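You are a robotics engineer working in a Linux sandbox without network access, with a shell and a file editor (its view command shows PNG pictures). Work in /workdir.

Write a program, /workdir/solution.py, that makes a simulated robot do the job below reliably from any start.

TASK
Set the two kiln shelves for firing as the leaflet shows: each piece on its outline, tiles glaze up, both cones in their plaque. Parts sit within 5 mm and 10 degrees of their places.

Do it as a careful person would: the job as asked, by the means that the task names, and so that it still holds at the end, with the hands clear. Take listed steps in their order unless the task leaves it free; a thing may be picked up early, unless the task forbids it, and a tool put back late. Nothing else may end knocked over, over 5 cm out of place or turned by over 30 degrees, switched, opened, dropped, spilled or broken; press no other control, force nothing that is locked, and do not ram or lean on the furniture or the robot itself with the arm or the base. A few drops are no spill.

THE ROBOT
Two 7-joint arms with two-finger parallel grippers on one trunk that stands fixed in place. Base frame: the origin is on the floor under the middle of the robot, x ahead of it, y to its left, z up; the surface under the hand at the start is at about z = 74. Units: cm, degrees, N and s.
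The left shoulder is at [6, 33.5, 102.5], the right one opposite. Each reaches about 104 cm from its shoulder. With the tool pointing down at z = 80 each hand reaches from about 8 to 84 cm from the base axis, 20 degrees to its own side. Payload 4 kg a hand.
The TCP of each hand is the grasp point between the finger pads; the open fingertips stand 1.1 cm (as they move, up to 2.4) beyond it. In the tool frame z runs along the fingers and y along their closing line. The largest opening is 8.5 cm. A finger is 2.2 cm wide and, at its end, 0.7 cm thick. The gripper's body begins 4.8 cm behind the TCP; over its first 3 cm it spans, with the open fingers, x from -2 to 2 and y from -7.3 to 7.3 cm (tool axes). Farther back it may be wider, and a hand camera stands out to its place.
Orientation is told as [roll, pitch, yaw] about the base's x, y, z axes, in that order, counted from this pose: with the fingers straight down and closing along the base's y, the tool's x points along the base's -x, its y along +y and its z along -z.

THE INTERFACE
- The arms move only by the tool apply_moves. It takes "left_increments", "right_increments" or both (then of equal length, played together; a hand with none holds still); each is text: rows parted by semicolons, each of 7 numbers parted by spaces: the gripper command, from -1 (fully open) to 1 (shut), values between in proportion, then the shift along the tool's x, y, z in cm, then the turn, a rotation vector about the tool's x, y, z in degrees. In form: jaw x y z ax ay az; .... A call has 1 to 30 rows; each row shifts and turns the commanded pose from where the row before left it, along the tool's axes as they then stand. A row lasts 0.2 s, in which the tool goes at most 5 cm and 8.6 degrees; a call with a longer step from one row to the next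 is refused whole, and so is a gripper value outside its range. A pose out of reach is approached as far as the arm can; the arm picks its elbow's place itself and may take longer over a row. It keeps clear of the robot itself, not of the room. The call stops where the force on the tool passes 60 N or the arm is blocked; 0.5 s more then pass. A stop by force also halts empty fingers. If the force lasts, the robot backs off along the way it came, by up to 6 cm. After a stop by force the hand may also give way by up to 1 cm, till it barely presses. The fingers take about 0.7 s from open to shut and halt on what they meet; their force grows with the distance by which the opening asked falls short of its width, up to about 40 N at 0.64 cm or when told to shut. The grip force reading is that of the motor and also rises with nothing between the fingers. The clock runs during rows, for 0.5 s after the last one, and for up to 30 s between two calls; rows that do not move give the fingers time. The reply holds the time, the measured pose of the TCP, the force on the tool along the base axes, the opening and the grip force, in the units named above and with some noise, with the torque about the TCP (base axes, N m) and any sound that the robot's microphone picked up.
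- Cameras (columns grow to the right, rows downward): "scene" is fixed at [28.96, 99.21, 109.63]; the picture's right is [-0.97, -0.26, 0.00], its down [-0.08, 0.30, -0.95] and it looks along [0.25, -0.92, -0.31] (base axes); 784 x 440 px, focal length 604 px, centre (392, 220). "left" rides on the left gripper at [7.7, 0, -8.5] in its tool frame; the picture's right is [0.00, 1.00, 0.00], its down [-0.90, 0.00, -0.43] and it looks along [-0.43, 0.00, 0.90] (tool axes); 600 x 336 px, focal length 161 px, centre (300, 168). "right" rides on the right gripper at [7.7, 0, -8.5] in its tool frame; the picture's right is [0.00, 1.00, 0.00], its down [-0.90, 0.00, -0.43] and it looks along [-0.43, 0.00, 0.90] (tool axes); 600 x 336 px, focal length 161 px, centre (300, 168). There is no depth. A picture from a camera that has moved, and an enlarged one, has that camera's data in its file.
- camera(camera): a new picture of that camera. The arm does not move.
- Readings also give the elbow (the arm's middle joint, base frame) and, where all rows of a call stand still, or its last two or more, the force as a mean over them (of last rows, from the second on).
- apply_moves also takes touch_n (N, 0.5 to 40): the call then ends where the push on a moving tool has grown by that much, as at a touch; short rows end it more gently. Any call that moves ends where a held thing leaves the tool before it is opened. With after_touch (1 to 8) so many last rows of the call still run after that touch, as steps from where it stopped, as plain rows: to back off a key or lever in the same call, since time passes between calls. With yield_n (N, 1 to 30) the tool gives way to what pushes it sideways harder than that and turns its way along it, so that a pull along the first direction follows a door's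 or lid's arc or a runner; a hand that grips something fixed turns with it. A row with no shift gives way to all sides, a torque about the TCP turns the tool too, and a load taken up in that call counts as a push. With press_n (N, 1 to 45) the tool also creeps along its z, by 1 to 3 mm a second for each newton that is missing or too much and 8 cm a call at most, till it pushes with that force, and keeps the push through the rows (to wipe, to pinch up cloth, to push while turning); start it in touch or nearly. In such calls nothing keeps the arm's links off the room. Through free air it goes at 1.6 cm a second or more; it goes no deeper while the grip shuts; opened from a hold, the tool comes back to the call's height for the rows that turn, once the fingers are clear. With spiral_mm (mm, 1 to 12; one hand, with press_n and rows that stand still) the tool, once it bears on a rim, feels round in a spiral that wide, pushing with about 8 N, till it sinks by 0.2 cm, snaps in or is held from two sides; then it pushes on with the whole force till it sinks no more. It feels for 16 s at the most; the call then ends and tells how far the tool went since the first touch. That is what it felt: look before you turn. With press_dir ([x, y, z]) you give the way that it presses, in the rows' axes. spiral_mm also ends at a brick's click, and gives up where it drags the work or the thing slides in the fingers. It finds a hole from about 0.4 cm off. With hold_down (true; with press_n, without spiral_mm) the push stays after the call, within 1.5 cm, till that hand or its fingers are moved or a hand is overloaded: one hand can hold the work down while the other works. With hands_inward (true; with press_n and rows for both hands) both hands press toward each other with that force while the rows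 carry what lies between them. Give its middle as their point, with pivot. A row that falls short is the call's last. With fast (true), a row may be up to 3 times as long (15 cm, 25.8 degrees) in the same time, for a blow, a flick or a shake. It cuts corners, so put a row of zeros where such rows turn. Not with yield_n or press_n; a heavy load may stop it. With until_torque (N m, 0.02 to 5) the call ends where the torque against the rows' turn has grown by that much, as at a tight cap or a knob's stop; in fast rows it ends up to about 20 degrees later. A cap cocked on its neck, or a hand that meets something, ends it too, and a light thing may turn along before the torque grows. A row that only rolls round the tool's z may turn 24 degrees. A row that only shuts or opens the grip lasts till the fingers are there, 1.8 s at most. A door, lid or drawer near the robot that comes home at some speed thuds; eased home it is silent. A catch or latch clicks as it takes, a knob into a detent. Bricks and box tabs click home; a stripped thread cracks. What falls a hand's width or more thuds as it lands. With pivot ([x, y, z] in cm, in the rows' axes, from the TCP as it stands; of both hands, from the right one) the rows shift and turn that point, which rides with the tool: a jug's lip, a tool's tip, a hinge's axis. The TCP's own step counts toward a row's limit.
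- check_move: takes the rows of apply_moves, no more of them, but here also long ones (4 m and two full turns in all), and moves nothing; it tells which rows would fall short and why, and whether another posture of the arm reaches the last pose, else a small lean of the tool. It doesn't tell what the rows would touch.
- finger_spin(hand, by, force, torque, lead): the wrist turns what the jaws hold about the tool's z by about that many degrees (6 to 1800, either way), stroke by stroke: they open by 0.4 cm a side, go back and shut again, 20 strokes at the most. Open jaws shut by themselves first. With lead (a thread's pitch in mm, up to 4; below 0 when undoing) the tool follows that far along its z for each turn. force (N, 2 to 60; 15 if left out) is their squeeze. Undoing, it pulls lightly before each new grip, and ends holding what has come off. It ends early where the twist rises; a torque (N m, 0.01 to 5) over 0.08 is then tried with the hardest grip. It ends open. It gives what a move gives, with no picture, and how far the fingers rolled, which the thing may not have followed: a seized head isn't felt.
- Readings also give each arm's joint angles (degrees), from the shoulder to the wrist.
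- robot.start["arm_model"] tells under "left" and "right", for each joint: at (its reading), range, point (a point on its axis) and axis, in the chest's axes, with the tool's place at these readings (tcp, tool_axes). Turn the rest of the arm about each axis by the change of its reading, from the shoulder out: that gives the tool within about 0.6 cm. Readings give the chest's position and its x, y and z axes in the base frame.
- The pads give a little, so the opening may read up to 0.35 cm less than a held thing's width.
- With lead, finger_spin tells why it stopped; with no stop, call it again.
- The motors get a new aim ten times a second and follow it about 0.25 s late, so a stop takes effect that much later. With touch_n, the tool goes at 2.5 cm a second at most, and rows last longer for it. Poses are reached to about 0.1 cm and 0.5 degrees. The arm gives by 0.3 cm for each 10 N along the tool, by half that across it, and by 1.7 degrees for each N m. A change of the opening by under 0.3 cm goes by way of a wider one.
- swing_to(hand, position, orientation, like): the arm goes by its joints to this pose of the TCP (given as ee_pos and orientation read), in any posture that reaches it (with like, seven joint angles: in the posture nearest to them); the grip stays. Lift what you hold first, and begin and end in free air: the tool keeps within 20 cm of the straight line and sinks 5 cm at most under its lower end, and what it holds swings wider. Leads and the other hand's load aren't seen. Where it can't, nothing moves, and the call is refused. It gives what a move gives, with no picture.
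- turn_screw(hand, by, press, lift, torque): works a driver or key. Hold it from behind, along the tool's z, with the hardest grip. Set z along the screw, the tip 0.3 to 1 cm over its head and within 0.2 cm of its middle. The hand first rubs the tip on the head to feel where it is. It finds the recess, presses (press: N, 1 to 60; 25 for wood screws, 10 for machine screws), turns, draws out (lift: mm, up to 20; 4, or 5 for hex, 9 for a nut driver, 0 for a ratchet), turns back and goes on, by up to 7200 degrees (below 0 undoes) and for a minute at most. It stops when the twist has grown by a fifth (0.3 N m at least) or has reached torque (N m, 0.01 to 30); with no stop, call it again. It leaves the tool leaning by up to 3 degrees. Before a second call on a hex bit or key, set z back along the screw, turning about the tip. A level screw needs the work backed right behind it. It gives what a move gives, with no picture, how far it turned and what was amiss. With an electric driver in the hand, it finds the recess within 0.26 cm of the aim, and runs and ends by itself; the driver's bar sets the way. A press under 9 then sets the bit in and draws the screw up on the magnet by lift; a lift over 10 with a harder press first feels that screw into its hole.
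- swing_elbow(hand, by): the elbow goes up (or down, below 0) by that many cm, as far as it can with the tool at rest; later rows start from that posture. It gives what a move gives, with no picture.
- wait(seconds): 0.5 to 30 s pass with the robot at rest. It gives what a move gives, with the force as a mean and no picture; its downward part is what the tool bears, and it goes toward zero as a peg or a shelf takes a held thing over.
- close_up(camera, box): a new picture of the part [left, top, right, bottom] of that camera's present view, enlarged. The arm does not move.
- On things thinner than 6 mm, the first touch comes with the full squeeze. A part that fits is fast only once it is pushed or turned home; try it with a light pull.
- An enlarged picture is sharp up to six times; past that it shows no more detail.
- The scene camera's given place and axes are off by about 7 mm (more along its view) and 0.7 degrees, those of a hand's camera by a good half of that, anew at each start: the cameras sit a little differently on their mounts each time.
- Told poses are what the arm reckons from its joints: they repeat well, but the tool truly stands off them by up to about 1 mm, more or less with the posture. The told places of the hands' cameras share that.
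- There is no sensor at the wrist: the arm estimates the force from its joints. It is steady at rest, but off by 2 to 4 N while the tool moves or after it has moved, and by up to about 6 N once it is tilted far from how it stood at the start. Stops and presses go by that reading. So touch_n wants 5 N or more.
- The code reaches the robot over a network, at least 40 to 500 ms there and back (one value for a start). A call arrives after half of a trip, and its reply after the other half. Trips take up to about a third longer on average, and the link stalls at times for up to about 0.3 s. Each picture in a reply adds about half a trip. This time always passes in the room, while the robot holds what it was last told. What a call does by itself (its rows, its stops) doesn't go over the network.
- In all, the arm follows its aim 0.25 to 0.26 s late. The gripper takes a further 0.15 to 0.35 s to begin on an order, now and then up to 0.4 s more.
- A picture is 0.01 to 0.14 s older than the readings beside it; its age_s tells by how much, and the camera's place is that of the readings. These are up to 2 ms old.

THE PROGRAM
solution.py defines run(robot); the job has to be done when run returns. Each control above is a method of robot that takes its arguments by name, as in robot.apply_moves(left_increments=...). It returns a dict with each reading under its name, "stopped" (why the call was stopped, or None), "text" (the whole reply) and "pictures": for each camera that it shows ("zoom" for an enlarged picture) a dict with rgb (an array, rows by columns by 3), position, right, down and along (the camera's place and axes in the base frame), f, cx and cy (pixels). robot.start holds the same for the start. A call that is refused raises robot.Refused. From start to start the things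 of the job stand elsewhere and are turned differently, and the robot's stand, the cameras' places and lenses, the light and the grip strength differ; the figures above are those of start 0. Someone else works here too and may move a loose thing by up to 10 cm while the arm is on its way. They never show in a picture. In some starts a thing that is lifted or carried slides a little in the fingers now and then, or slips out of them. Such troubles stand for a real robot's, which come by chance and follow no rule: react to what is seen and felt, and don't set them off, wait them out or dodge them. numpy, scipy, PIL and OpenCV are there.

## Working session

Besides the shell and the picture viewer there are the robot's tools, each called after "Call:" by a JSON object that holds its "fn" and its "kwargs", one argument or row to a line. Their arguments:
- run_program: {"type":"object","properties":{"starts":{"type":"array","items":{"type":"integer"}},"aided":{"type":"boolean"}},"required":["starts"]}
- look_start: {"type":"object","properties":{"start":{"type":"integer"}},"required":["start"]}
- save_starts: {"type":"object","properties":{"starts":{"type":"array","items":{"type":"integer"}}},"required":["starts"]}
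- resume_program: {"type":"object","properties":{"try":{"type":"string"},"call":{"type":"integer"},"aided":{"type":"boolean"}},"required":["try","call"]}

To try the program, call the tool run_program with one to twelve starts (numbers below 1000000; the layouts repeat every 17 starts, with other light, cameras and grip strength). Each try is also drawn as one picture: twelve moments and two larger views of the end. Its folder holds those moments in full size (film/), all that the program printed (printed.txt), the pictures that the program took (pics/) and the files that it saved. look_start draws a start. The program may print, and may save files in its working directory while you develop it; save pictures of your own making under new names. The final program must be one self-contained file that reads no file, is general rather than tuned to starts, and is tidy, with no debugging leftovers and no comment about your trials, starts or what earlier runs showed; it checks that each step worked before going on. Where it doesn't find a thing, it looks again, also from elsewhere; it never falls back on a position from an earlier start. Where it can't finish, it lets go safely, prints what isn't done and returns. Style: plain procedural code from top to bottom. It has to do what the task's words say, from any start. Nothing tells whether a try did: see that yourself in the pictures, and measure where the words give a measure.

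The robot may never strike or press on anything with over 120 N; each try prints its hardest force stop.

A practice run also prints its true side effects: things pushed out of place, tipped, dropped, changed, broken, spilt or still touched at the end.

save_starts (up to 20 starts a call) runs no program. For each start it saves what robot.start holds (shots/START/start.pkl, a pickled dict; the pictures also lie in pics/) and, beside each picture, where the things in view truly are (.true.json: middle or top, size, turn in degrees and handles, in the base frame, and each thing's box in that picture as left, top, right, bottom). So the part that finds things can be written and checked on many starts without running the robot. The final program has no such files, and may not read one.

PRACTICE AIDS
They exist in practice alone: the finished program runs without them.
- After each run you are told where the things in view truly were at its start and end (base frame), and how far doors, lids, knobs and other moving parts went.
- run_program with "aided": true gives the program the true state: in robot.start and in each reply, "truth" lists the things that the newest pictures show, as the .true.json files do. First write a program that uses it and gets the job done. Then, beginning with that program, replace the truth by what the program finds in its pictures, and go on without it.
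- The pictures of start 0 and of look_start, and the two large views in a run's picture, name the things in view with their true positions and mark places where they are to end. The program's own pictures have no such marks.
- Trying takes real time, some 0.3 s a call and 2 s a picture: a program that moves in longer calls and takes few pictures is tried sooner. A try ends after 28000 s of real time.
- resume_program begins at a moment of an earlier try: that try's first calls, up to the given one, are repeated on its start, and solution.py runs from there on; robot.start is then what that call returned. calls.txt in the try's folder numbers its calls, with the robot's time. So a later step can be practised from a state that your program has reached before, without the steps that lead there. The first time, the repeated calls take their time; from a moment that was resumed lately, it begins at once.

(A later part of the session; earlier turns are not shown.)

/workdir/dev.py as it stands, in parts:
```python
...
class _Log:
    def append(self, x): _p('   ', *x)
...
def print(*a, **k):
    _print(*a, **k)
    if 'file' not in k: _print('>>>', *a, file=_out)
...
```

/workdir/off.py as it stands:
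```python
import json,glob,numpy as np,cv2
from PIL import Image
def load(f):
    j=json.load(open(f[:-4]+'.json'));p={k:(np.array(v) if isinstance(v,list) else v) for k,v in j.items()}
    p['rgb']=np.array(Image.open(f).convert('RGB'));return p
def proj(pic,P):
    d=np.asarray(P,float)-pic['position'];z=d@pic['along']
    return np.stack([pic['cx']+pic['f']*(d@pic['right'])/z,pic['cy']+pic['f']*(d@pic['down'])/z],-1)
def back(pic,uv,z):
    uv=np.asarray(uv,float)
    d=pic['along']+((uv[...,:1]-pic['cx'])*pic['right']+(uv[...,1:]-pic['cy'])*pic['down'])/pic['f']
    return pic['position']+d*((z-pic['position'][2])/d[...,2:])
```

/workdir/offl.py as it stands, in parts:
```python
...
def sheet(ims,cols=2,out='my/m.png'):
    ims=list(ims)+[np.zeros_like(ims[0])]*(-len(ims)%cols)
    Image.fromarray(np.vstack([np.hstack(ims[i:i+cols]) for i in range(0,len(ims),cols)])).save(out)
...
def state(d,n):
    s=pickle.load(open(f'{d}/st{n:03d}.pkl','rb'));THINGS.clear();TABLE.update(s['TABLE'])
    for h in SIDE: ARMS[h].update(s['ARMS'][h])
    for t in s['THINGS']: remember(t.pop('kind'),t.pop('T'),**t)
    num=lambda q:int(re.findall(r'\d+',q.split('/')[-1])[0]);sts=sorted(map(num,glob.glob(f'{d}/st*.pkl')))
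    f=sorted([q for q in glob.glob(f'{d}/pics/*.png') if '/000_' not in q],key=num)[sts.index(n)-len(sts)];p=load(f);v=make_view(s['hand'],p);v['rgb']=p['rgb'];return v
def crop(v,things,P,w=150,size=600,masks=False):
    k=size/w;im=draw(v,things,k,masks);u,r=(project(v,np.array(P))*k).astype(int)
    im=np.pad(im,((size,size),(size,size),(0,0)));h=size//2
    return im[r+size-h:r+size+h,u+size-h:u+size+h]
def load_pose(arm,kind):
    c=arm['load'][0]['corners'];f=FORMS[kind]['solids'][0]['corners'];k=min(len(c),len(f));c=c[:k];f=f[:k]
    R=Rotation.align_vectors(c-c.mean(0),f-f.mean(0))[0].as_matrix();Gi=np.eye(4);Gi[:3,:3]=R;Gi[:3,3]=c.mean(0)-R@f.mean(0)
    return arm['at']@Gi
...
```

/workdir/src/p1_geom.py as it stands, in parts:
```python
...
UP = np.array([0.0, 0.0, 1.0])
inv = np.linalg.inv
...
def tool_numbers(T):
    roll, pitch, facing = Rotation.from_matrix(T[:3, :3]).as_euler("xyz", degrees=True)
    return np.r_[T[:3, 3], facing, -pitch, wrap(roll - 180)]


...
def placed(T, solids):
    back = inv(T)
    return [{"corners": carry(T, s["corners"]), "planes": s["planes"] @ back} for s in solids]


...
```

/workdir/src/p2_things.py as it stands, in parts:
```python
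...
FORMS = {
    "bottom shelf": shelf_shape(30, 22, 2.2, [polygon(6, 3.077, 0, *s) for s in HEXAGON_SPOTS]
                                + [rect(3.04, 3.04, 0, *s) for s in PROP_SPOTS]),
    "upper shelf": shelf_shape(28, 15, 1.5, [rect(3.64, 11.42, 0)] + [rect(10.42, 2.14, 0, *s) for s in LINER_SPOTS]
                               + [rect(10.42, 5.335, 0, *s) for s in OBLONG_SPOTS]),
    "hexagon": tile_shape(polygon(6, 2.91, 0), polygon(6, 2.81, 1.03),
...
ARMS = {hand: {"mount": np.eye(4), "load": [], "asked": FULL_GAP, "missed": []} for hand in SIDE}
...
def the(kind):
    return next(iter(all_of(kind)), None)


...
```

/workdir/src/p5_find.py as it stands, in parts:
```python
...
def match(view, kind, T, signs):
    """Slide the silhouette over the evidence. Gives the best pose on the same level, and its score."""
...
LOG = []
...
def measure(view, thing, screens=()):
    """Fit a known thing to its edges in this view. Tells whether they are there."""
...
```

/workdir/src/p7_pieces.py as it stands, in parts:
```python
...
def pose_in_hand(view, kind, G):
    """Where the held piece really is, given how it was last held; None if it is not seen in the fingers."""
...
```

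Call:
{"fn": "run_program", "kwargs": {
  "starts": [76,62,54,60,55,51,77,78,79,80,85,53],
  "aided": true
}}

```text
start 76: the program ran to its end; ended at 646 s after 398 calls; force stops 0; side effects: none; picture: runs/043_start76/film.png
truly, at the start (base frame, cm): bottom shelf middle [60.0, -15.3, 75.1], turned -90.0 degrees; upper shelf middle [56.6, 17.2, 78.2], turned -96.0 degrees; small hexagon middle [81.1, -45.8, 74.5], turned -44.0 degrees; small hexagon middle [39.9, -16.0, 74.5], turned 63.0 degrees; small hexagon middle [55.7, -54.3, 74.5], turned -111.0 degrees; small hexagon middle [38.4, -25.0, 74.5], turned 107.0 degrees; small hexagon middle [53.6, -44.7, 74.5], turned 65.0 degrees; small hexagon middle [33.8, -40.3, 74.5], turned 137.0 degrees; small hexagon middle [79.8, -34.3, 74.5], turned -40.0 degrees; small hexagon middle [75.3, -24.0, 74.5], turned -93.0 degrees; shelf prop middle [74.8, -15.2, 76.5], turned -60.0 degrees; shelf prop middle [84.3, -26.6, 76.5], turned 160.0 degrees; shelf prop middle [69.1, 29.2, 76.5], turned -57.0 degrees; shelf prop middle [70.8, 7.8, 76.5], turned -74.0 degrees; small oblong middle [66.8, 16.5, 74.5], turned -82.0 degrees; short liner middle [89.6, 30.0, 74.5], turned -85.0 degrees
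truly, at the end (base frame, cm): bottom shelf middle [60.0, -15.3, 75.1], turned -90.0 degrees; upper shelf middle [60.1, -15.2, 82.0], turned -90.0 degrees; small hexagon middle [56.6, -15.3, 76.7], turned 91.0 degrees; small hexagon middle [60.1, -21.0, 76.7], turned 31.0 degrees; small hexagon middle [53.4, -21.0, 76.7], turned 150.0 degrees; small hexagon middle [53.3, -9.5, 76.7], turned -150.0 degrees; shelf prop middle [54.3, -3.4, 78.7], turned -90.0 degrees; shelf prop middle [54.4, -27.1, 78.7], turned -180.0 degrees; small oblong middle [56.5, -23.5, 83.3], turned -90.0 degrees; short liner middle [64.3, -23.5, 83.3], turned -89.0 degrees; witness cone middle [57.2, -15.3, 86.4], turned -90.0 degrees; small oblong middle [63.8, -7.0, 83.3], turned 90.0 degrees; short liner middle [55.9, -7.0, 83.3], turned -89.0 degrees; witness cone middle [62.8, -15.3, 86.4], turned -90.0 degrees; cone plaque middle [60.0, -15.3, 83.4], turned -90.0 degrees; insulator bead middle [50.8, -80.0, 75.0], turned -93.0 degrees
Both shelves are set.

start 62: the program ran to its end; ended at 870 s after 470 calls; force stops 0; side effects: none; picture: runs/043_start62/film.png
truly, at the start (base frame, cm): bottom shelf middle [58.3, -15.0, 75.1], turned -90.0 degrees; upper shelf middle [55.6, 23.9, 78.2], turned -89.0 degrees; small hexagon middle [68.1, -52.0, 74.5], turned -2.0 degrees; small hexagon middle [53.6, -37.5, 74.5], turned -18.0 degrees; small hexagon middle [82.0, -30.6, 74.5], turned -4.0 degrees; small hexagon middle [46.6, -50.7, 74.5], turned 41.0 degrees; small hexagon middle [41.0, -35.7, 74.5], turned -114.0 degrees; small hexagon middle [56.1, -56.4, 74.5], turned -128.0 degrees; small hexagon middle [68.0, -42.4, 74.5], turned -65.0 degrees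; small hexagon middle [91.6, -34.8, 74.5], turned 10.0 degrees; shelf prop middle [43.6, -2.0, 76.5], turned -1.0 degrees; shelf prop middle [75.5, -21.2, 76.5], turned 148.0 degrees; shelf prop middle [78.0, 24.7, 76.5], turned 165.0 degrees; shelf prop middle [53.4, 3.7, 76.5], turned 154.0 degrees; small oblong middle [67.5, 17.3, 74.5], turned 165.0 degrees; short liner middle [69.6, 7.1, 74.5], turned 16.0 degrees
truly, at the end (base frame, cm): bottom shelf middle [58.3, -15.0, 75.1], turned -90.0 degrees; upper shelf middle [58.3, -15.0, 82.0], turned -90.0 degrees; small hexagon middle [51.6, -9.2, 76.7], turned -30.0 degrees; small hexagon middle [51.6, -20.8, 76.7], turned 30.0 degrees; small hexagon middle [58.3, -20.8, 76.7], turned 150.0 degrees; small hexagon middle [65.0, -9.1, 76.7], turned -90.0 degrees; small hexagon middle [65.1, -20.7, 76.7], turned -30.0 degrees; shelf prop middle [52.7, -26.8, 78.7], turned 180.0 degrees; shelf prop middle [64.0, -26.7, 78.7], turned 90.0 degrees; small oblong middle [54.6, -23.2, 83.3], turned 89.0 degrees; short liner middle [54.1, -6.5, 83.3], turned -91.0 degrees; witness cone middle [61.2, -15.1, 86.4], turned -91.0 degrees; small oblong middle [62.0, -6.7, 83.3], turned -91.0 degrees; short liner middle [62.4, -23.3, 83.3], turned -91.0 degrees; witness cone middle [55.6, -15.0, 86.4], turned -91.0 degrees; cone plaque middle [58.4, -15.0, 83.4], turned -90.0 degrees
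Both shelves are set.

start 54: the program ran to its end; ended at 660 s after 390 calls; force stops 0; side effects: none; picture: runs/043_start54/film.png
truly, at the start (base frame, cm): bottom shelf middle [43.2, -9.3, 75.1], turned 52.0 degrees; upper shelf middle [52.8, 20.9, 78.2], turned -89.0 degrees; small hexagon middle [56.3, -39.3, 74.5], turned -58.0 degrees; small hexagon middle [71.8, -55.8, 74.5], turned -97.0 degrees; small hexagon middle [91.9, -30.8, 74.5], turned -89.0 degrees; small hexagon middle [49.9, -48.2, 74.5], turned -156.0 degrees; small hexagon middle [42.6, -35.4, 74.5], turned -113.0 degrees; small hexagon middle [66.4, -43.3, 74.5], turned 25.0 degrees; small hexagon middle [72.0, -33.5, 74.5], turned -47.0 degrees; small hexagon middle [87.1, -41.6, 74.5], turned 32.0 degrees; shelf prop middle [67.1, 3.1, 76.5], turned 19.0 degrees; shelf prop middle [65.3, -15.0, 76.5], turned -31.0 degrees; shelf prop middle [65.4, 21.9, 76.5], turned -83.0 degrees; shelf prop middle [65.0, -8.1, 76.5], turned -106.0 degrees; small oblong middle [31.9, 17.0, 74.5], turned 129.0 degrees; short liner middle [70.3, 13.8, 74.5], turned 61.0 degrees
truly, at the end (base frame, cm): bottom shelf middle [43.2, -9.3, 75.1], turned 52.0 degrees; upper shelf middle [43.2, -9.2, 82.0], turned -129.0 degrees; small hexagon middle [45.7, -11.4, 76.7], turned -69.0 degrees; small hexagon middle [52.0, -8.9, 76.7], turned -68.0 degrees; small hexagon middle [44.9, -17.8, 76.7], turned 171.0 degrees; small hexagon middle [39.6, -13.8, 76.7], turned -69.0 degrees; small hexagon middle [41.5, -0.6, 76.7], turned 172.0 degrees; small hexagon middle [46.8, -4.8, 76.7], turned -8.0 degrees; shelf prop middle [40.3, -21.9, 78.7], turned -38.0 degrees; shelf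 prop middle [54.9, -3.4, 78.7], turned -38.0 degrees; shelf prop middle [31.5, -15.1, 78.7], turned -128.0 degrees; small oblong middle [51.2, -5.2, 83.3], turned 50.0 degrees; short liner middle [45.2, 0.0, 83.3], turned -129.0 degrees; witness cone middle [45.6, -10.8, 86.4], turned -130.0 degrees; small oblong middle [35.2, -13.3, 83.3], turned 51.0 degrees; short liner middle [41.3, -18.2, 83.3], turned 51.0 degrees
Both shelves are set.

start 60: the program ran to its end; ended at 646 s after 412 calls; force stops 0; side effects: none; picture: runs/043_start60/film.png
truly, at the start (base frame, cm): bottom shelf middle [56.7, -8.7, 75.1], turned -89.0 degrees; upper shelf middle [53.8, 25.8, 78.2], turned -97.0 degrees; small hexagon middle [54.3, -29.3, 74.5], turned -42.0 degrees; small hexagon middle [44.7, -33.0, 74.5], turned -1.0 degrees; small hexagon middle [65.1, -29.8, 74.5], turned -146.0 degrees; small hexagon middle [37.0, -15.7, 74.5], turned 173.0 degrees; small hexagon middle [53.3, -43.5, 74.5], turned 101.0 degrees; small hexagon middle [64.4, -48.3, 74.5], turned -73.0 degrees; small hexagon middle [90.5, -24.1, 74.5], turned -32.0 degrees; small hexagon middle [75.0, -26.5, 74.5], turned -132.0 degrees; shelf prop middle [74.0, -38.8, 76.5], turned -174.0 degrees; shelf prop middle [71.5, -0.9, 76.5], turned 142.0 degrees; shelf prop middle [75.4, 5.4, 76.5], turned 94.0 degrees; shelf prop middle [68.5, 14.3, 76.5], turned 35.0 degrees; small oblong middle [36.3, 24.4, 74.5], turned -9.0 degrees; short liner middle [71.5, 25.8, 74.5], turned 71.0 degrees
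truly, at the end (base frame, cm): bottom shelf middle [56.7, -8.7, 75.1], turned -89.0 degrees; upper shelf middle [56.7, -8.9, 82.0], turned -89.0 degrees; small hexagon middle [56.8, -14.5, 76.7], turned 91.0 degrees; small hexagon middle [49.9, -3.1, 76.7], turned 91.0 degrees; small hexagon middle [50.1, -14.6, 76.7], turned -89.0 degrees; shelf prop middle [51.4, -20.6, 78.7], turned -179.0 degrees; shelf prop middle [62.6, -20.4, 78.7], turned 91.0 degrees; small oblong middle [60.2, -0.6, 83.3], turned 91.0 degrees; short liner middle [52.5, -0.7, 83.3], turned -89.0 degrees; witness cone middle [59.7, -8.8, 86.4], turned 91.0 degrees; small oblong middle [53.4, -17.3, 83.3], turned -89.0 degrees; short liner middle [61.3, -17.1, 83.3], turned 91.0 degrees; witness cone middle [54.1, -8.9, 86.4], turned 91.0 degrees; cone plaque middle [56.9, -8.9, 83.4], turned -89.0 degrees; insulator bead middle [50.8, -75.0, 75.0], turned -93.0 degrees; insulator bead middle [57.8, -78.0, 75.0], turned -88.0 degrees
The hexagon was not where the fingers closed; looking again.
Both shelves are set.

start 55: the program ran to its end; ended at 769 s after 433 calls; force stops 0; side effects: none; picture: runs/043_start55/film.png
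truly, at the start (base frame, cm): bottom shelf middle [45.9, -15.1, 75.1], turned 127.0 degrees; upper shelf middle [62.6, 16.9, 78.2], turned -89.0 degrees; small hexagon middle [55.7, -42.3, 74.5], turned -113.0 degrees; small hexagon middle [62.1, -51.6, 74.5], turned 59.0 degrees; small hexagon middle [75.1, -47.7, 74.5], turned 34.0 degrees; small hexagon middle [44.4, -41.0, 74.5], turned 114.0 degrees; small hexagon middle [48.8, -53.7, 74.5], turned -8.0 degrees; small hexagon middle [97.1, -27.5, 74.5], turned -139.0 degrees; small hexagon middle [78.8, -31.1, 74.5], turned -4.0 degrees; small hexagon middle [74.3, -57.7, 74.5], turned -155.0 degrees; shelf prop middle [68.7, -30.2, 76.5], turned -145.0 degrees; shelf prop middle [79.4, -20.0, 76.5], turned -42.0 degrees; shelf prop middle [76.0, -1.8, 76.5], turned -159.0 degrees; shelf prop middle [67.1, -22.2, 76.5], turned 174.0 degrees; small oblong middle [68.8, -2.4, 74.5], turned -99.0 degrees; short liner middle [74.3, 13.7, 74.5], turned -67.0 degrees
truly, at the end (base frame, cm): bottom shelf middle [45.9, -15.1, 75.1], turned 127.0 degrees; upper shelf middle [46.0, -15.1, 82.0], turned -54.0 degrees; small hexagon middle [37.2, -14.3, 76.7], turned 66.0 degrees; small hexagon middle [43.3, -17.1, 76.7], turned 126.0 degrees; small hexagon middle [54.7, -15.7, 76.7], turned -173.0 degrees; small hexagon middle [47.8, -6.4, 76.7], turned 66.0 degrees; small hexagon middle [44.0, -23.7, 76.7], turned -53.0 degrees; shelf prop middle [34.4, -8.9, 78.7], turned -144.0 degrees; shelf prop middle [57.5, -21.3, 78.7], turned -143.0 degrees; shelf prop middle [48.5, -27.9, 78.7], turned 126.0 degrees; small oblong middle [48.1, -23.9, 83.3], turned 127.0 degrees; short liner middle [37.7, -10.9, 83.3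], turned -53.0 degrees; witness cone middle [48.3, -13.8, 86.4], turned -53.0 degrees; small oblong middle [43.9, -6.2, 83.3], turned -54.0 degrees; short liner middle [54.2, -19.2, 83.3], turned 127.0 degrees; witness cone middle [43.8, -17.1, 86.4], turned -53.0 degrees
Both shelves are set.

start 51: the program ran to its end; ended at 869 s after 478 calls; force stops 0; side effects: none; picture: runs/043_start51/film.png
truly, at the start (base frame, cm): bottom shelf middle [58.0, -14.6, 75.1], turned -89.0 degrees; upper shelf middle [49.9, 22.9, 78.2], turned -67.0 degrees; small hexagon middle [40.5, -23.6, 74.5], turned -3.0 degrees; small hexagon middle [69.3, -55.6, 74.5], turned 91.0 degrees; small hexagon middle [75.9, -27.3, 74.5], turned -124.0 degrees; small hexagon middle [45.8, -35.8, 74.5], turned -137.0 degrees; small hexagon middle [44.0, -45.9, 74.5], turned 149.0 degrees; small hexagon middle [60.3, -41.5, 74.5], turned 56.0 degrees; small hexagon middle [70.8, -46.4, 74.5], turned 178.0 degrees; small hexagon middle [87.3, -44.4, 74.5], turned 101.0 degrees; shelf prop middle [68.7, -37.6, 76.5], turned 119.0 degrees; shelf prop middle [75.1, -0.7, 76.5], turned -137.0 degrees; shelf prop middle [74.5, -17.1, 76.5], turned -29.0 degrees; shelf prop middle [70.5, 6.7, 76.5], turned -159.0 degrees; small oblong middle [75.1, 46.4, 74.5], turned 95.0 degrees; short liner middle [80.7, 36.8, 74.5], turned -92.0 degrees
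truly, at the end (base frame, cm): bottom shelf middle [58.0, -14.6, 75.1], turned -89.0 degrees; upper shelf middle [58.1, -14.7, 82.0], turned -90.0 degrees; small hexagon middle [51.4, -20.4, 76.7], turned 151.0 degrees; small hexagon middle [64.7, -8.7, 76.7], turned -90.0 degrees; small hexagon middle [58.1, -20.3, 76.7], turned -90.0 degrees; small hexagon middle [51.3, -8.8, 76.7], turned 151.0 degrees; small hexagon middle [64.8, -20.3, 76.7], turned 90.0 degrees; shelf prop middle [52.3, -2.8, 78.7], turned 91.0 degrees; shelf prop middle [52.4, -26.4, 78.7], turned -180.0 degrees; shelf prop middle [63.8, -26.3, 78.7], turned -179.0 degrees; small oblong middle [54.5, -23.0, 83.3], turned -90.0 degrees; short liner middle [62.2, -22.9, 83.3], turned -90.0 degrees; witness cone middle [61.1, -14.7, 86.4], turned -90.0 degrees; small oblong middle [61.6, -6.4, 83.3], turned -90.0 degrees; short liner middle [53.8, -6.4, 83.3], turned 90.0 degrees; witness cone middle [55.4, -14.8, 86.4], turned -90.0 degrees
Both shelves are set.

start 77: the program ran to its end; ended at 687 s after 361 calls; force stops 0; side effects: none; picture: runs/043_start77/film.png
truly, at the start (base frame, cm): bottom shelf middle [56.7, -8.7, 75.1], turned -89.0 degrees; upper shelf middle [53.8, 25.8, 78.2], turned -97.0 degrees; small hexagon middle [54.3, -29.3, 74.5], turned -42.0 degrees; small hexagon middle [44.7, -33.0, 74.5], turned -1.0 degrees; small hexagon middle [65.1, -29.8, 74.5], turned -146.0 degrees; small hexagon middle [37.0, -15.7, 74.5], turned 173.0 degrees; small hexagon middle [53.3, -43.5, 74.5], turned 101.0 degrees; small hexagon middle [64.4, -48.3, 74.5], turned -73.0 degrees; small hexagon middle [90.5, -24.1, 74.5], turned -32.0 degrees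; small hexagon middle [75.0, -26.5, 74.5], turned -132.0 degrees; shelf prop middle [74.0, -38.8, 76.5], turned -174.0 degrees; shelf prop middle [71.5, -0.9, 76.5], turned 142.0 degrees; shelf prop middle [75.4, 5.4, 76.5], turned 94.0 degrees; shelf prop middle [68.5, 14.3, 76.5], turned 35.0 degrees; small oblong middle [36.3, 24.4, 74.5], turned -9.0 degrees; short liner middle [71.5, 25.8, 74.5], turned 71.0 degrees
truly, at the end (base frame, cm): bottom shelf middle [56.7, -8.7, 75.1], turned -89.0 degrees; upper shelf middle [56.8, -8.7, 82.0], turned -89.0 degrees; small hexagon middle [56.8, -14.5, 76.7], turned 91.0 degrees; small hexagon middle [50.1, -3.0, 76.7], turned 91.0 degrees; small hexagon middle [63.5, -2.7, 76.7], turned -29.0 degrees; small hexagon middle [63.6, -14.2, 76.7], turned -89.0 degrees; small hexagon middle [50.2, -14.6, 76.7], turned -89.0 degrees; shelf prop middle [51.4, -20.5, 78.7], turned -179.0 degrees; shelf prop middle [62.4, -20.4, 78.7], turned 91.0 degrees; shelf prop middle [51.0, 3.1, 78.7], turned 91.0 degrees; small oblong middle [60.3, -0.4, 83.3], turned 91.0 degrees; short liner middle [52.5, -0.3, 83.3], turned -89.0 degrees; witness cone middle [59.5, -8.5, 86.4], turned 91.0 degrees; small oblong middle [53.3, -17.0, 83.3], turned -89.0 degrees; short liner middle [61.1, -16.8, 83.3], turned 91.0 degrees; witness cone middle [53.9, -8.7, 86.4], turned 91.0 degrees
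Both shelves are set.

start 78: the program ran to its end; ended at 596 s after 366 calls; force stops 0; side effects: none; picture: runs/043_start78/film.png
truly, at the start (base frame, cm): bottom shelf middle [48.0, -12.4, 75.1], turned 172.0 degrees; upper shelf middle [60.0, 28.9, 78.2], turned -91.0 degrees; small hexagon middle [75.2, -30.4, 74.5], turned 87.0 degrees; small hexagon middle [39.2, -43.1, 74.5], turned -122.0 degrees; small hexagon middle [58.9, -37.3, 74.5], turned -70.0 degrees; small hexagon middle [40.0, -32.6, 74.5], turned 126.0 degrees; small hexagon middle [83.3, -39.0, 74.5], turned 70.0 degrees; small hexagon middle [63.6, -50.5, 74.5], turned -128.0 degrees; small hexagon middle [48.1, -41.5, 74.5], turned -95.0 degrees; small hexagon middle [72.3, -7.3, 74.5], turned -102.0 degrees; shelf prop middle [81.9, -21.3, 76.5], turned -77.0 degrees; shelf prop middle [68.3, -22.2, 76.5], turned -39.0 degrees; shelf prop middle [49.0, 10.8, 76.5], turned 8.0 degrees; shelf prop middle [75.6, 29.9, 76.5], turned -90.0 degrees; small oblong middle [68.8, 12.8, 74.5], turned -113.0 degrees; short liner middle [76.3, 20.5, 74.5], turned -87.0 degrees
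truly, at the end (base frame, cm): bottom shelf middle [48.0, -12.4, 75.1], turned 172.0 degrees; upper shelf middle [48.1, -12.5, 82.0], turned -8.0 degrees; small hexagon middle [52.8, -19.9, 76.7], turned -8.0 degrees; small hexagon middle [41.3, -18.3, 76.7], turned -68.0 degrees; small hexagon middle [47.5, -15.8, 76.7], turned -8.0 degrees; small hexagon middle [42.4, -11.6, 76.7], turned 112.0 degrees; small hexagon middle [54.7, -6.6, 76.7], turned 112.0 degrees; small hexagon middle [53.8, -13.3, 76.7], turned -128.0 degrees; small hexagon middle [43.2, -5.1, 76.7], turned 53.0 degrees; shelf prop middle [58.9, -19.7, 78.7], turned -8.0 degrees; shelf prop middle [35.5, -16.4, 78.7], turned -8.0 degrees; small oblong middle [40.4, -7.9, 83.3], turned 172.0 degrees; short liner middle [56.8, -9.4, 83.3], turned -7.0 degrees; witness cone middle [47.9, -15.4, 86.4], turned -8.0 degrees; small oblong middle [55.9, -17.2, 83.3], turned 172.0 degrees; short liner middle [39.3, -15.6, 83.3], turned 173.0 degrees
The hexagon was not where the fingers closed; looking again.
Both shelves are set.

start 79: the program ran to its end; ended at 718 s after 382 calls; force stops 0; side effects: none; picture: runs/043_start79/film.png
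truly, at the start (base frame, cm): bottom shelf middle [58.3, -15.0, 75.1], turned -90.0 degrees; upper shelf middle [55.6, 23.9, 78.2], turned -89.0 degrees; small hexagon middle [68.1, -52.0, 74.5], turned -2.0 degrees; small hexagon middle [53.6, -37.5, 74.5], turned -18.0 degrees; small hexagon middle [82.0, -30.6, 74.5], turned -4.0 degrees; small hexagon middle [46.6, -50.7, 74.5], turned 41.0 degrees; small hexagon middle [41.0, -35.7, 74.5], turned -114.0 degrees; small hexagon middle [56.1, -56.4, 74.5], turned -128.0 degrees; small hexagon middle [68.0, -42.4, 74.5], turned -65.0 degrees; small hexagon middle [91.6, -34.8, 74.5], turned 10.0 degrees; shelf prop middle [43.6, -2.0, 76.5], turned -1.0 degrees; shelf prop middle [75.5, -21.2, 76.5], turned 148.0 degrees; shelf prop middle [78.0, 24.7, 76.5], turned 165.0 degrees; shelf prop middle [53.4, 3.7, 76.5], turned 154.0 degrees; small oblong middle [67.5, 17.3, 74.5], turned 165.0 degrees; short liner middle [69.6, 7.1, 74.5], turned 16.0 degrees
truly, at the end (base frame, cm): bottom shelf middle [58.3, -15.0, 75.1], turned -90.0 degrees; upper shelf middle [58.4, -15.0, 82.0], turned -90.0 degrees; small hexagon middle [51.6, -9.1, 76.7], turned -30.0 degrees; small hexagon middle [51.7, -20.8, 76.7], turned 30.0 degrees; small hexagon middle [58.4, -20.8, 76.7], turned 150.0 degrees; small hexagon middle [65.2, -9.2, 76.7], turned -90.0 degrees; small hexagon middle [65.0, -20.7, 76.7], turned -30.0 degrees; shelf prop middle [52.7, -26.8, 78.7], turned -179.0 degrees; shelf prop middle [64.0, -26.8, 78.7], turned 90.0 degrees; small oblong middle [54.7, -23.2, 83.3], turned 90.0 degrees; short liner middle [54.1, -6.6, 83.3], turned -90.0 degrees; witness cone middle [55.4, -15.0, 86.4], turned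 -90.0 degrees; small oblong middle [62.1, -6.7, 83.3], turned -90.0 degrees; short liner middle [62.5, -23.3, 83.3], turned -90.0 degrees; witness cone middle [60.9, -15.0, 86.4], turned -90.0 degrees; cone plaque middle [58.2, -15.0, 83.4], turned -90.0 degrees
Both shelves are set.

start 80: the program ran to its end; ended at 1002 s after 465 calls; force stops 0; side effects: none; picture: runs/043_start80/film.png
truly, at the start (base frame, cm): bottom shelf middle [50.6, -25.4, 75.1], turned 30.0 degrees; upper shelf middle [51.1, 12.6, 78.2], turned -90.0 degrees; small hexagon middle [60.8, -52.9, 74.5], turned 47.0 degrees; small hexagon middle [87.9, -42.5, 74.5], turned 163.0 degrees; small hexagon middle [74.6, -53.2, 74.5], turned -129.0 degrees; small hexagon middle [45.4, -58.5, 74.5], turned -179.0 degrees; small hexagon middle [57.1, -64.8, 74.5], turned 16.0 degrees; small hexagon middle [43.2, -48.9, 74.5], turned -9.0 degrees; small hexagon middle [69.1, -64.5, 74.5], turned -1.0 degrees; small hexagon middle [76.2, -41.0, 74.5], turned 0.0 degrees; shelf prop middle [89.8, -31.4, 76.5], turned -85.0 degrees; shelf prop middle [62.1, 18.7, 76.5], turned 145.0 degrees; shelf prop middle [72.4, -12.5, 76.5], turned 6.0 degrees; shelf prop middle [63.6, -1.1, 76.5], turned 13.0 degrees; small oblong middle [85.1, 26.5, 74.5], turned 70.0 degrees; short liner middle [70.2, 6.9, 74.5], turned -38.0 degrees
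truly, at the end (base frame, cm): bottom shelf middle [50.6, -25.4, 75.1], turned 30.0 degrees; upper shelf middle [50.5, -25.5, 82.0], turned -151.0 degrees; small hexagon middle [52.2, -28.3, 76.7], turned 29.0 degrees; small hexagon middle [48.9, -34.0, 76.7], turned 89.0 degrees; small hexagon middle [58.9, -28.4, 76.7], turned -151.0 degrees; small hexagon middle [55.7, -22.5, 76.7], turned -91.0 degrees; small hexagon middle [45.5, -28.3, 76.7], turned 89.0 degrees; small hexagon middle [42.4, -22.4, 76.7], turned -31.0 degrees; small hexagon middle [52.3, -16.7, 76.7], turned 89.0 degrees; shelf prop middle [43.1, -36.1, 78.7], turned -150.0 degrees; shelf prop middle [63.6, -24.4, 78.7], turned 29.0 degrees; small oblong middle [41.6, -26.5, 83.3], turned -151.0 degrees; short liner middle [55.9, -17.7, 83.3], turned 29.0 degrees; witness cone middle [49.5, -23.1, 86.4], turned 29.0 degrees; small oblong middle [59.5, -24.7, 83.3], turned -150.0 degrees; short liner middle [45.3, -33.3, 83.3], turned 29.0 degrees
Both shelves are set.

start 85: the program ran to its end; ended at 622 s after 392 calls; force stops 0; side effects: none; picture: runs/043_start85/film.png
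truly, at the start (base frame, cm): bottom shelf middle [58.0, -14.6, 75.1], turned -89.0 degrees; upper shelf middle [49.9, 22.9, 78.2], turned -67.0 degrees; small hexagon middle [40.5, -23.6, 74.5], turned -3.0 degrees; small hexagon middle [69.3, -55.6, 74.5], turned 91.0 degrees; small hexagon middle [75.9, -27.3, 74.5], turned -124.0 degrees; small hexagon middle [45.8, -35.8, 74.5], turned -137.0 degrees; small hexagon middle [44.0, -45.9, 74.5], turned 149.0 degrees; small hexagon middle [60.3, -41.5, 74.5], turned 56.0 degrees; small hexagon middle [70.8, -46.4, 74.5], turned 178.0 degrees; small hexagon middle [87.3, -44.4, 74.5], turned 101.0 degrees; shelf prop middle [68.7, -37.6, 76.5], turned 119.0 degrees; shelf prop middle [75.1, -0.7, 76.5], turned -137.0 degrees; shelf prop middle [74.5, -17.1, 76.5], turned -29.0 degrees; shelf prop middle [70.5, 6.7, 76.5], turned -159.0 degrees; small oblong middle [75.1, 46.4, 74.5], turned 95.0 degrees; short liner middle [80.7, 36.8, 74.5], turned -92.0 degrees
truly, at the end (base frame, cm): bottom shelf middle [58.0, -14.6, 75.1], turned -89.0 degrees; upper shelf middle [58.1, -14.5, 82.0], turned -89.0 degrees; small hexagon middle [51.5, -20.5, 76.7], turned 151.0 degrees; small hexagon middle [64.7, -8.8, 76.7], turned -89.0 degrees; small hexagon middle [58.1, -20.4, 76.7], turned -89.0 degrees; small hexagon middle [51.3, -9.0, 76.7], turned 151.0 degrees; small hexagon middle [64.7, -20.3, 76.7], turned 91.0 degrees; shelf prop middle [52.5, -26.5, 78.7], turned -179.0 degrees; shelf prop middle [63.8, -26.5, 78.7], turned -179.0 degrees; small oblong middle [54.5, -22.8, 83.3], turned -89.0 degrees; short liner middle [62.4, -22.7, 83.3], turned -89.0 degrees; witness cone middle [60.5, -14.3, 86.4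], turned -88.0 degrees; small oblong middle [61.6, -6.1, 83.3], turned -89.0 degrees; short liner middle [53.7, -6.2, 83.3], turned 91.0 degrees; witness cone middle [55.0, -14.4, 86.4], turned -88.0 degrees; cone plaque middle [57.8, -14.4, 83.4], turned 92.0 degrees
Both shelves are set.

start 53: the program ran to its end; ended at 611 s after 379 calls; force stops 0; side effects: none; picture: runs/043_start53/film.png
truly, at the start (base frame, cm): bottom shelf middle [51.4, -5.8, 75.1], turned 2.0 degrees; upper shelf middle [51.0, 33.6, 78.2], turned -83.0 degrees; small hexagon middle [51.7, -27.2, 74.5], turned 0.0 degrees; small hexagon middle [61.2, -44.5, 74.5], turned -150.0 degrees; small hexagon middle [41.6, -25.5, 74.5], turned -4.0 degrees; small hexagon middle [49.1, -38.9, 74.5], turned -39.0 degrees; small hexagon middle [85.3, -37.4, 74.5], turned 17.0 degrees; small hexagon middle [63.1, -28.4, 74.5], turned -97.0 degrees; small hexagon middle [86.4, -15.4, 74.5], turned -98.0 degrees; small hexagon middle [76.5, -25.6, 74.5], turned -87.0 degrees; shelf prop middle [71.8, 2.3, 76.5], turned -114.0 degrees; shelf prop middle [61.8, 11.8, 76.5], turned 133.0 degrees; shelf prop middle [71.5, -13.8, 76.5], turned 158.0 degrees; shelf prop middle [42.8, 12.5, 76.5], turned 125.0 degrees; small oblong middle [67.0, 22.7, 74.5], turned 126.0 degrees; short liner middle [76.3, 28.6, 74.5], turned -89.0 degrees
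truly, at the end (base frame, cm): bottom shelf middle [51.4, -5.8, 75.1], turned 2.0 degrees; upper shelf middle [51.6, -5.9, 82.0], turned 2.0 degrees; small hexagon middle [57.0, 1.1, 76.7], turned -58.0 degrees; small hexagon middle [45.6, -6.1, 76.7], turned -58.0 degrees; small hexagon middle [46.0, -12.6, 76.7], turned -58.0 degrees; small hexagon middle [51.5, -9.2, 76.7], turned -58.0 degrees; small hexagon middle [45.4, 0.7, 76.7], turned 2.0 degrees; small hexagon middle [57.5, -12.2, 76.7], turned -178.0 degrees; shelf prop middle [39.8, -11.7, 78.7], turned -178.0 degrees; small oblong middle [43.2, -2.5, 83.3], turned -178.0 degrees; short liner middle [59.8, -1.3, 83.3], turned 2.0 degrees; witness cone middle [51.8, -8.6, 86.4], turned 2.0 degrees; small oblong middle [60.0, -9.1, 83.3], turned 2.0 degrees; short liner middle [43.5, -10.4, 83.3], turned 2.0 degrees; witness cone middle [51.6, -3.0, 86.4], turned 3.0 degrees; cone plaque middle [51.6, -5.9, 83.4], turned -178.0 degrees
Both shelves are set.
```

```bash
cd /workdir && cat > t26.py <<'E'
from offl import *
def truth(d,n):
    tr=pickle.load(open(f'{d}/tr{n:03d}.pkl','rb'));return tr if isinstance(tr,list) else sum(tr.values(),[])
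if __name__=='__main__':
    d='runs/043_start85';L=open(d+'/log.txt').read().split('\n')
    for l in L:
        m=re.match(r'(\d+) close_up',l)
        if m: n=int(m.group(1))
        if 'in hand cone' in l:
            print(n,l)
            for t in truth(d,n): print('   ',t)
E
python3 t26.py; OMP_NUM_THREADS=1 python3 t23.py 'runs/043_start*'
```

```text
362     in hand cone [ 0.19  0.05  0.03  0.01 -0.06  0.  ] 0.93 1.64
    {'name': 'bottom shelf', 'centre': [58.0, -14.6, 75.1], 'size': [30.0, 22.0, 2.2], 'yaw': -89.0, 'tilt': 0, 'foot_top_z': [74.0, 76.2]}
    {'name': 'upper shelf', 'centre': [58.1, -14.5, 82.0], 'size': [28.0, 15.0, 1.5], 'yaw': -89.0, 'tilt': 0, 'foot_top_z': [81.3, 82.8]}
    {'name': 'small hexagon', 'centre': [57.9, -8.8, 76.7], 'size': [5.9, 5.1, 1.0], 'yaw': 91.0, 'tilt': 0, 'foot_top_z': [76.2, 77.2]}
    {'name': 'small hexagon', 'centre': [51.5, -20.5, 76.7], 'size': [5.9, 5.1, 1.0], 'yaw': 151.0, 'tilt': 0, 'foot_top_z': [76.2, 77.2]}
    {'name': 'small hexagon', 'centre': [64.7, -8.8, 76.7], 'size': [5.9, 5.1, 1.0], 'yaw': -89.0, 'tilt': 0, 'foot_top_z': [76.2, 77.2]}
    {'name': 'small hexagon', 'centre': [54.7, -14.7, 76.7], 'size': [5.9, 5.1, 1.0], 'yaw': -89.0, 'tilt': 0, 'foot_top_z': [76.2, 77.2]}
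    {'name': 'small hexagon', 'centre': [58.1, -20.4, 76.7], 'size': [5.9, 5.1, 1.0], 'yaw': -89.0, 'tilt': 0, 'foot_top_z': [76.2, 77.2]}
    {'name': 'small hexagon', 'centre': [51.3, -9.0, 76.7], 'size': [5.9, 5.1, 1.0], 'yaw': 151.0, 'tilt': 0, 'foot_top_z': [76.2, 77.2]}
    {'name': 'small hexagon', 'centre': [64.7, -20.3, 76.7], 'size': [5.9, 5.1, 1.0], 'yaw': 91.0, 'tilt': 0, 'foot_top_z': [76.2, 77.2]}
    {'name': 'shelf prop', 'centre': [52.4, -2.9, 78.7], 'size': [2.8, 2.8, 5.1], 'yaw': 91.0, 'tilt': 0, 'foot_top_z': [76.2, 81.3]}
    {'name': 'shelf prop', 'centre': [52.5, -26.5, 78.7], 'size': [2.8, 2.8, 5.1], 'yaw': -179.0, 'tilt': 0, 'foot_top_z': [76.2, 81.3]}
    {'name': 'shelf prop', 'centre': [63.5, -2.7, 78.7], 'size': [2.8, 2.8, 5.1], 'yaw': 1.0, 'tilt': 0, 'foot_top_z': [76.2, 81.3]}
    {'name': 'shelf prop', 'centre': [63.8, -26.5, 78.7], 'size': [2.8, 2.8, 5.1], 'yaw': -179.0, 'tilt': 0, 'foot_top_z': [76.2, 81.3]}
    {'name': 'small oblong', 'centre': [54.5, -22.8, 83.3], 'size': [10.2, 5.1, 1.0], 'yaw': -89.0, 'tilt': 0, 'foot_top_z': [82.8, 83.8]}
    {'name': 'short liner', 'centre': [62.4, -22.6, 83.3], 'size': [10.2, 1.9, 1.0], 'yaw': -89.0, 'tilt': 0, 'foot_top_z': [82.8, 83.8]}
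    {'name': 'witness cone', 'centre': [44.4, 43.3, 77.1], 'size': [2.2, 2.8, 6.2], 'yaw': -142.0, 'tilt': 0, 'foot_top_z': [74.0, 80.2]}
375     in hand cone [ 0.15  0.04 -0.   -0.05  0.01 -0.05] 0.9 1.71
    {'name': 'bottom shelf', 'centre': [58.0, -14.6, 75.1], 'size': [30.0, 22.0, 2.2], 'yaw': -89.0, 'tilt': 0, 'foot_top_z': [74.0, 76.2]}
    {'name': 'upper shelf', 'centre': [58.1, -14.5, 82.0], 'size': [28.0, 15.0, 1.5], 'yaw': -89.0, 'tilt': 0, 'foot_top_z': [81.3, 82.8]}
    {'name': 'small hexagon', 'centre': [57.9, -8.8, 76.7], 'size': [5.9, 5.1, 1.0], 'yaw': 91.0, 'tilt': 0, 'foot_top_z': [76.2, 77.2]}
    {'name': 'small hexagon', 'centre': [51.5, -20.5, 76.7], 'size': [5.9, 5.1, 1.0], 'yaw': 151.0, 'tilt': 0, 'foot_top_z': [76.2, 77.2]}
    {'name': 'small hexagon', 'centre': [64.7, -8.8, 76.7], 'size': [5.9, 5.1, 1.0], 'yaw': -89.0, 'tilt': 0, 'foot_top_z': [76.2, 77.2]}
    {'name': 'small hexagon', 'centre': [54.7, -14.7, 76.7], 'size': [5.9, 5.1, 1.0], 'yaw': -89.0, 'tilt': 0, 'foot_top_z': [76.2, 77.2]}
    {'name': 'small hexagon', 'centre': [58.1, -20.4, 76.7], 'size': [5.9, 5.1, 1.0], 'yaw': -89.0, 'tilt': 0, 'foot_top_z': [76.2, 77.2]}
    {'name': 'small hexagon', 'centre': [51.3, -9.0, 76.7], 'size': [5.9, 5.1, 1.0], 'yaw': 151.0, 'tilt': 0, 'foot_top_z': [76.2, 77.2]}
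    {'name': 'small hexagon', 'centre': [64.7, -20.3, 76.7], 'size': [5.9, 5.1, 1.0], 'yaw': 91.0, 'tilt': 0, 'foot_top_z': [76.2, 77.2]}
    {'name': 'shelf prop', 'centre': [52.4, -2.9, 78.7], 'size': [2.8, 2.8, 5.1], 'yaw': 91.0, 'tilt': 0, 'foot_top_z': [76.2, 81.3]}
    {'name': 'shelf prop', 'centre': [52.5, -26.5, 78.7], 'size': [2.8, 2.8, 5.1], 'yaw': -179.0, 'tilt': 0, 'foot_top_z': [76.2, 81.3]}
    {'name': 'shelf prop', 'centre': [63.5, -2.7, 78.7], 'size': [2.8, 2.8, 5.1], 'yaw': 1.0, 'tilt': 0, 'foot_top_z': [76.2, 81.3]}
    {'name': 'shelf prop', 'centre': [63.8, -26.5, 78.7], 'size': [2.8, 2.8, 5.1], 'yaw': -179.0, 'tilt': 0, 'foot_top_z': [76.2, 81.3]}
    {'name': 'small oblong', 'centre': [54.5, -22.8, 83.3], 'size': [10.2, 5.1, 1.0], 'yaw': -89.0, 'tilt': 0, 'foot_top_z': [82.8, 83.8]}
    {'name': 'short liner', 'centre': [62.4, -22.7, 83.3], 'size': [10.2, 1.9, 1.0], 'yaw': -89.0, 'tilt': 0, 'foot_top_z': [82.8, 83.8]}
    {'name': 'witness cone', 'centre': [60.7, -14.3, 88.2], 'size': [2.2, 2.8, 6.2], 'yaw': -89.0, 'tilt': 1, 'foot_top_z': [85.1, 91.3]}
hexagon 90 rms 0.091 max 0.23 share 0.97
   pred rms 0.018 slope 1.09 after 0.089 max 0.23 z 0.04 0.02 share 0.99
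   pred rms 0.018 slope 0.97 after 0.089 max 0.23 z 0.04 0.02 share 0.99
prop 48 rms 0.102 max 0.21 share 0.93
   pred rms 0.034 slope 0.95 after 0.097 max 0.21 z 0.03 0.03 share 0.93
   pred rms 0.042 slope 0.9 after 0.095 max 0.2 z 0.02 0.07 share 0.93
plaque 13 rms 0.246 max 0.43 share 0.98
   pred rms 0.007 slope -5.66 after 0.247 max 0.43 z 0.02 0.02 share 0.98
   pred rms 0.017 slope -2.05 after 0.249 max 0.43 z 0.02 0.02 share 0.98
liner 23 rms 0.185 max 0.34 share 0.93
   pred rms 0.029 slope 1.98 after 0.178 max 0.36 z 0.03 0.03 share 0.94
   pred rms 0.029 slope 2.3 after 0.176 max 0.35 z 0.03 0.03 share 0.94
oblong 24 rms 0.12 max 0.24 share 0.9
   pred rms 0.029 slope 0.65 after 0.119 max 0.24 z 0.02 0.03 share 0.91
   pred rms 0.03 slope 0.73 after 0.118 max 0.24 z 0.03 0.03 share 0.91
```

```bash
cd /workdir && cat > t27.py <<'E'
from offl import *
def cases(d):
    L=open(d+'/log.txt').read().split('\n');out=[];n=0
    for l in L:
        m=re.match(r'(\d+) close_up',l)
        if m: n=int(m.group(1))
        if 'in hand cone' in l: out.append(n)
    return out
if __name__=='__main__':
  ims=[]
  for d in sys.argv[1:]:
    d='runs/'+d
    for n in cases(d)[:2]:
        v=state(d,n);arm=ARMS[v['hand']];E=load_pose(arm,'cone');G=inv(E)@arm['at']
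        T=pose_in_hand(v,'cone',G);P=the('plaque');measure(v,P,placed(T,FORMS['cone']['solids']));print(d,n,LOG[-2:],tool_numbers(G).round(1))
        ims.append(crop(v,[{'kind':'cone','T':T},P,{'kind':'cone','T':E,'lost':True}],T[:3,3]+UP,w=300))
  sheet(ims,3)
E
python3 t27.py 043_start85 043_start55 043_start78
```

```text
runs/043_start85 362 [('in hand cone', array([ 0.19,  0.05,  0.03,  0.01, -0.06,  0.  ]), np.float64(0.93), np.float64(1.64)), ('measure plaque', array([ 57.96, -14.37,  82.67]), array([0.08, 0.05, 0.97]))] [-0.4 -0.   3.7  0.  12.   0. ]
runs/043_start85 375 [('in hand cone', array([ 0.15,  0.04, -0.  , -0.05,  0.01, -0.05]), np.float64(0.9), np.float64(1.71)), ('measure plaque', array([ 57.8 , -14.4 ,  82.67]), array([0.03, 0.34, 0.97]))] [-0.4  0.   3.7  0.  12.   0. ]
runs/043_start55 397 [('in hand cone', array([ 0.05, -0.13,  0.01,  0.02,  0.01,  0.02]), np.float64(0.82), np.float64(1.51)), ('measure plaque', array([ 46.07, -15.26,  82.77]), array([0.03, 0.14, 0.9 ]))] [ 0.   0.   3.5  0.  -0.   0. ]
runs/043_start55 410 [('in hand cone', array([ 0.1 , -0.12, -0.01, -0.05,  0.02,  0.07]), np.float64(0.88), np.float64(1.63)), ('measure plaque', array([ 46.07, -15.39,  82.77]), array([0.04, 0.13, 0.97]))] [  0.    0.4   3.6 -90.   12.   -0. ]
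runs/043_start78 339 [('in hand cone', array([-0.26,  0.05, -0.02, -0.01,  0.05,  0.01]), np.float64(0.9), np.float64(1.64)), ('measure plaque', array([ 48.1 , -12.33,  82.65]), array([0.02, 0.08, 0.94]))] [   0.     0.     3.5 -180.    -0.     0. ]
runs/043_start78 352 [('in hand cone', array([-0.04,  0.05,  0.02,  0.03, -0.02, -0.04]), np.float64(0.91), np.float64(1.65)), ('measure plaque', array([ 48.08, -12.4 ,  82.65]), array([0.06, 1.13, 0.72]))] [   0.     0.     3.5 -180.    -0.     0. ]
```

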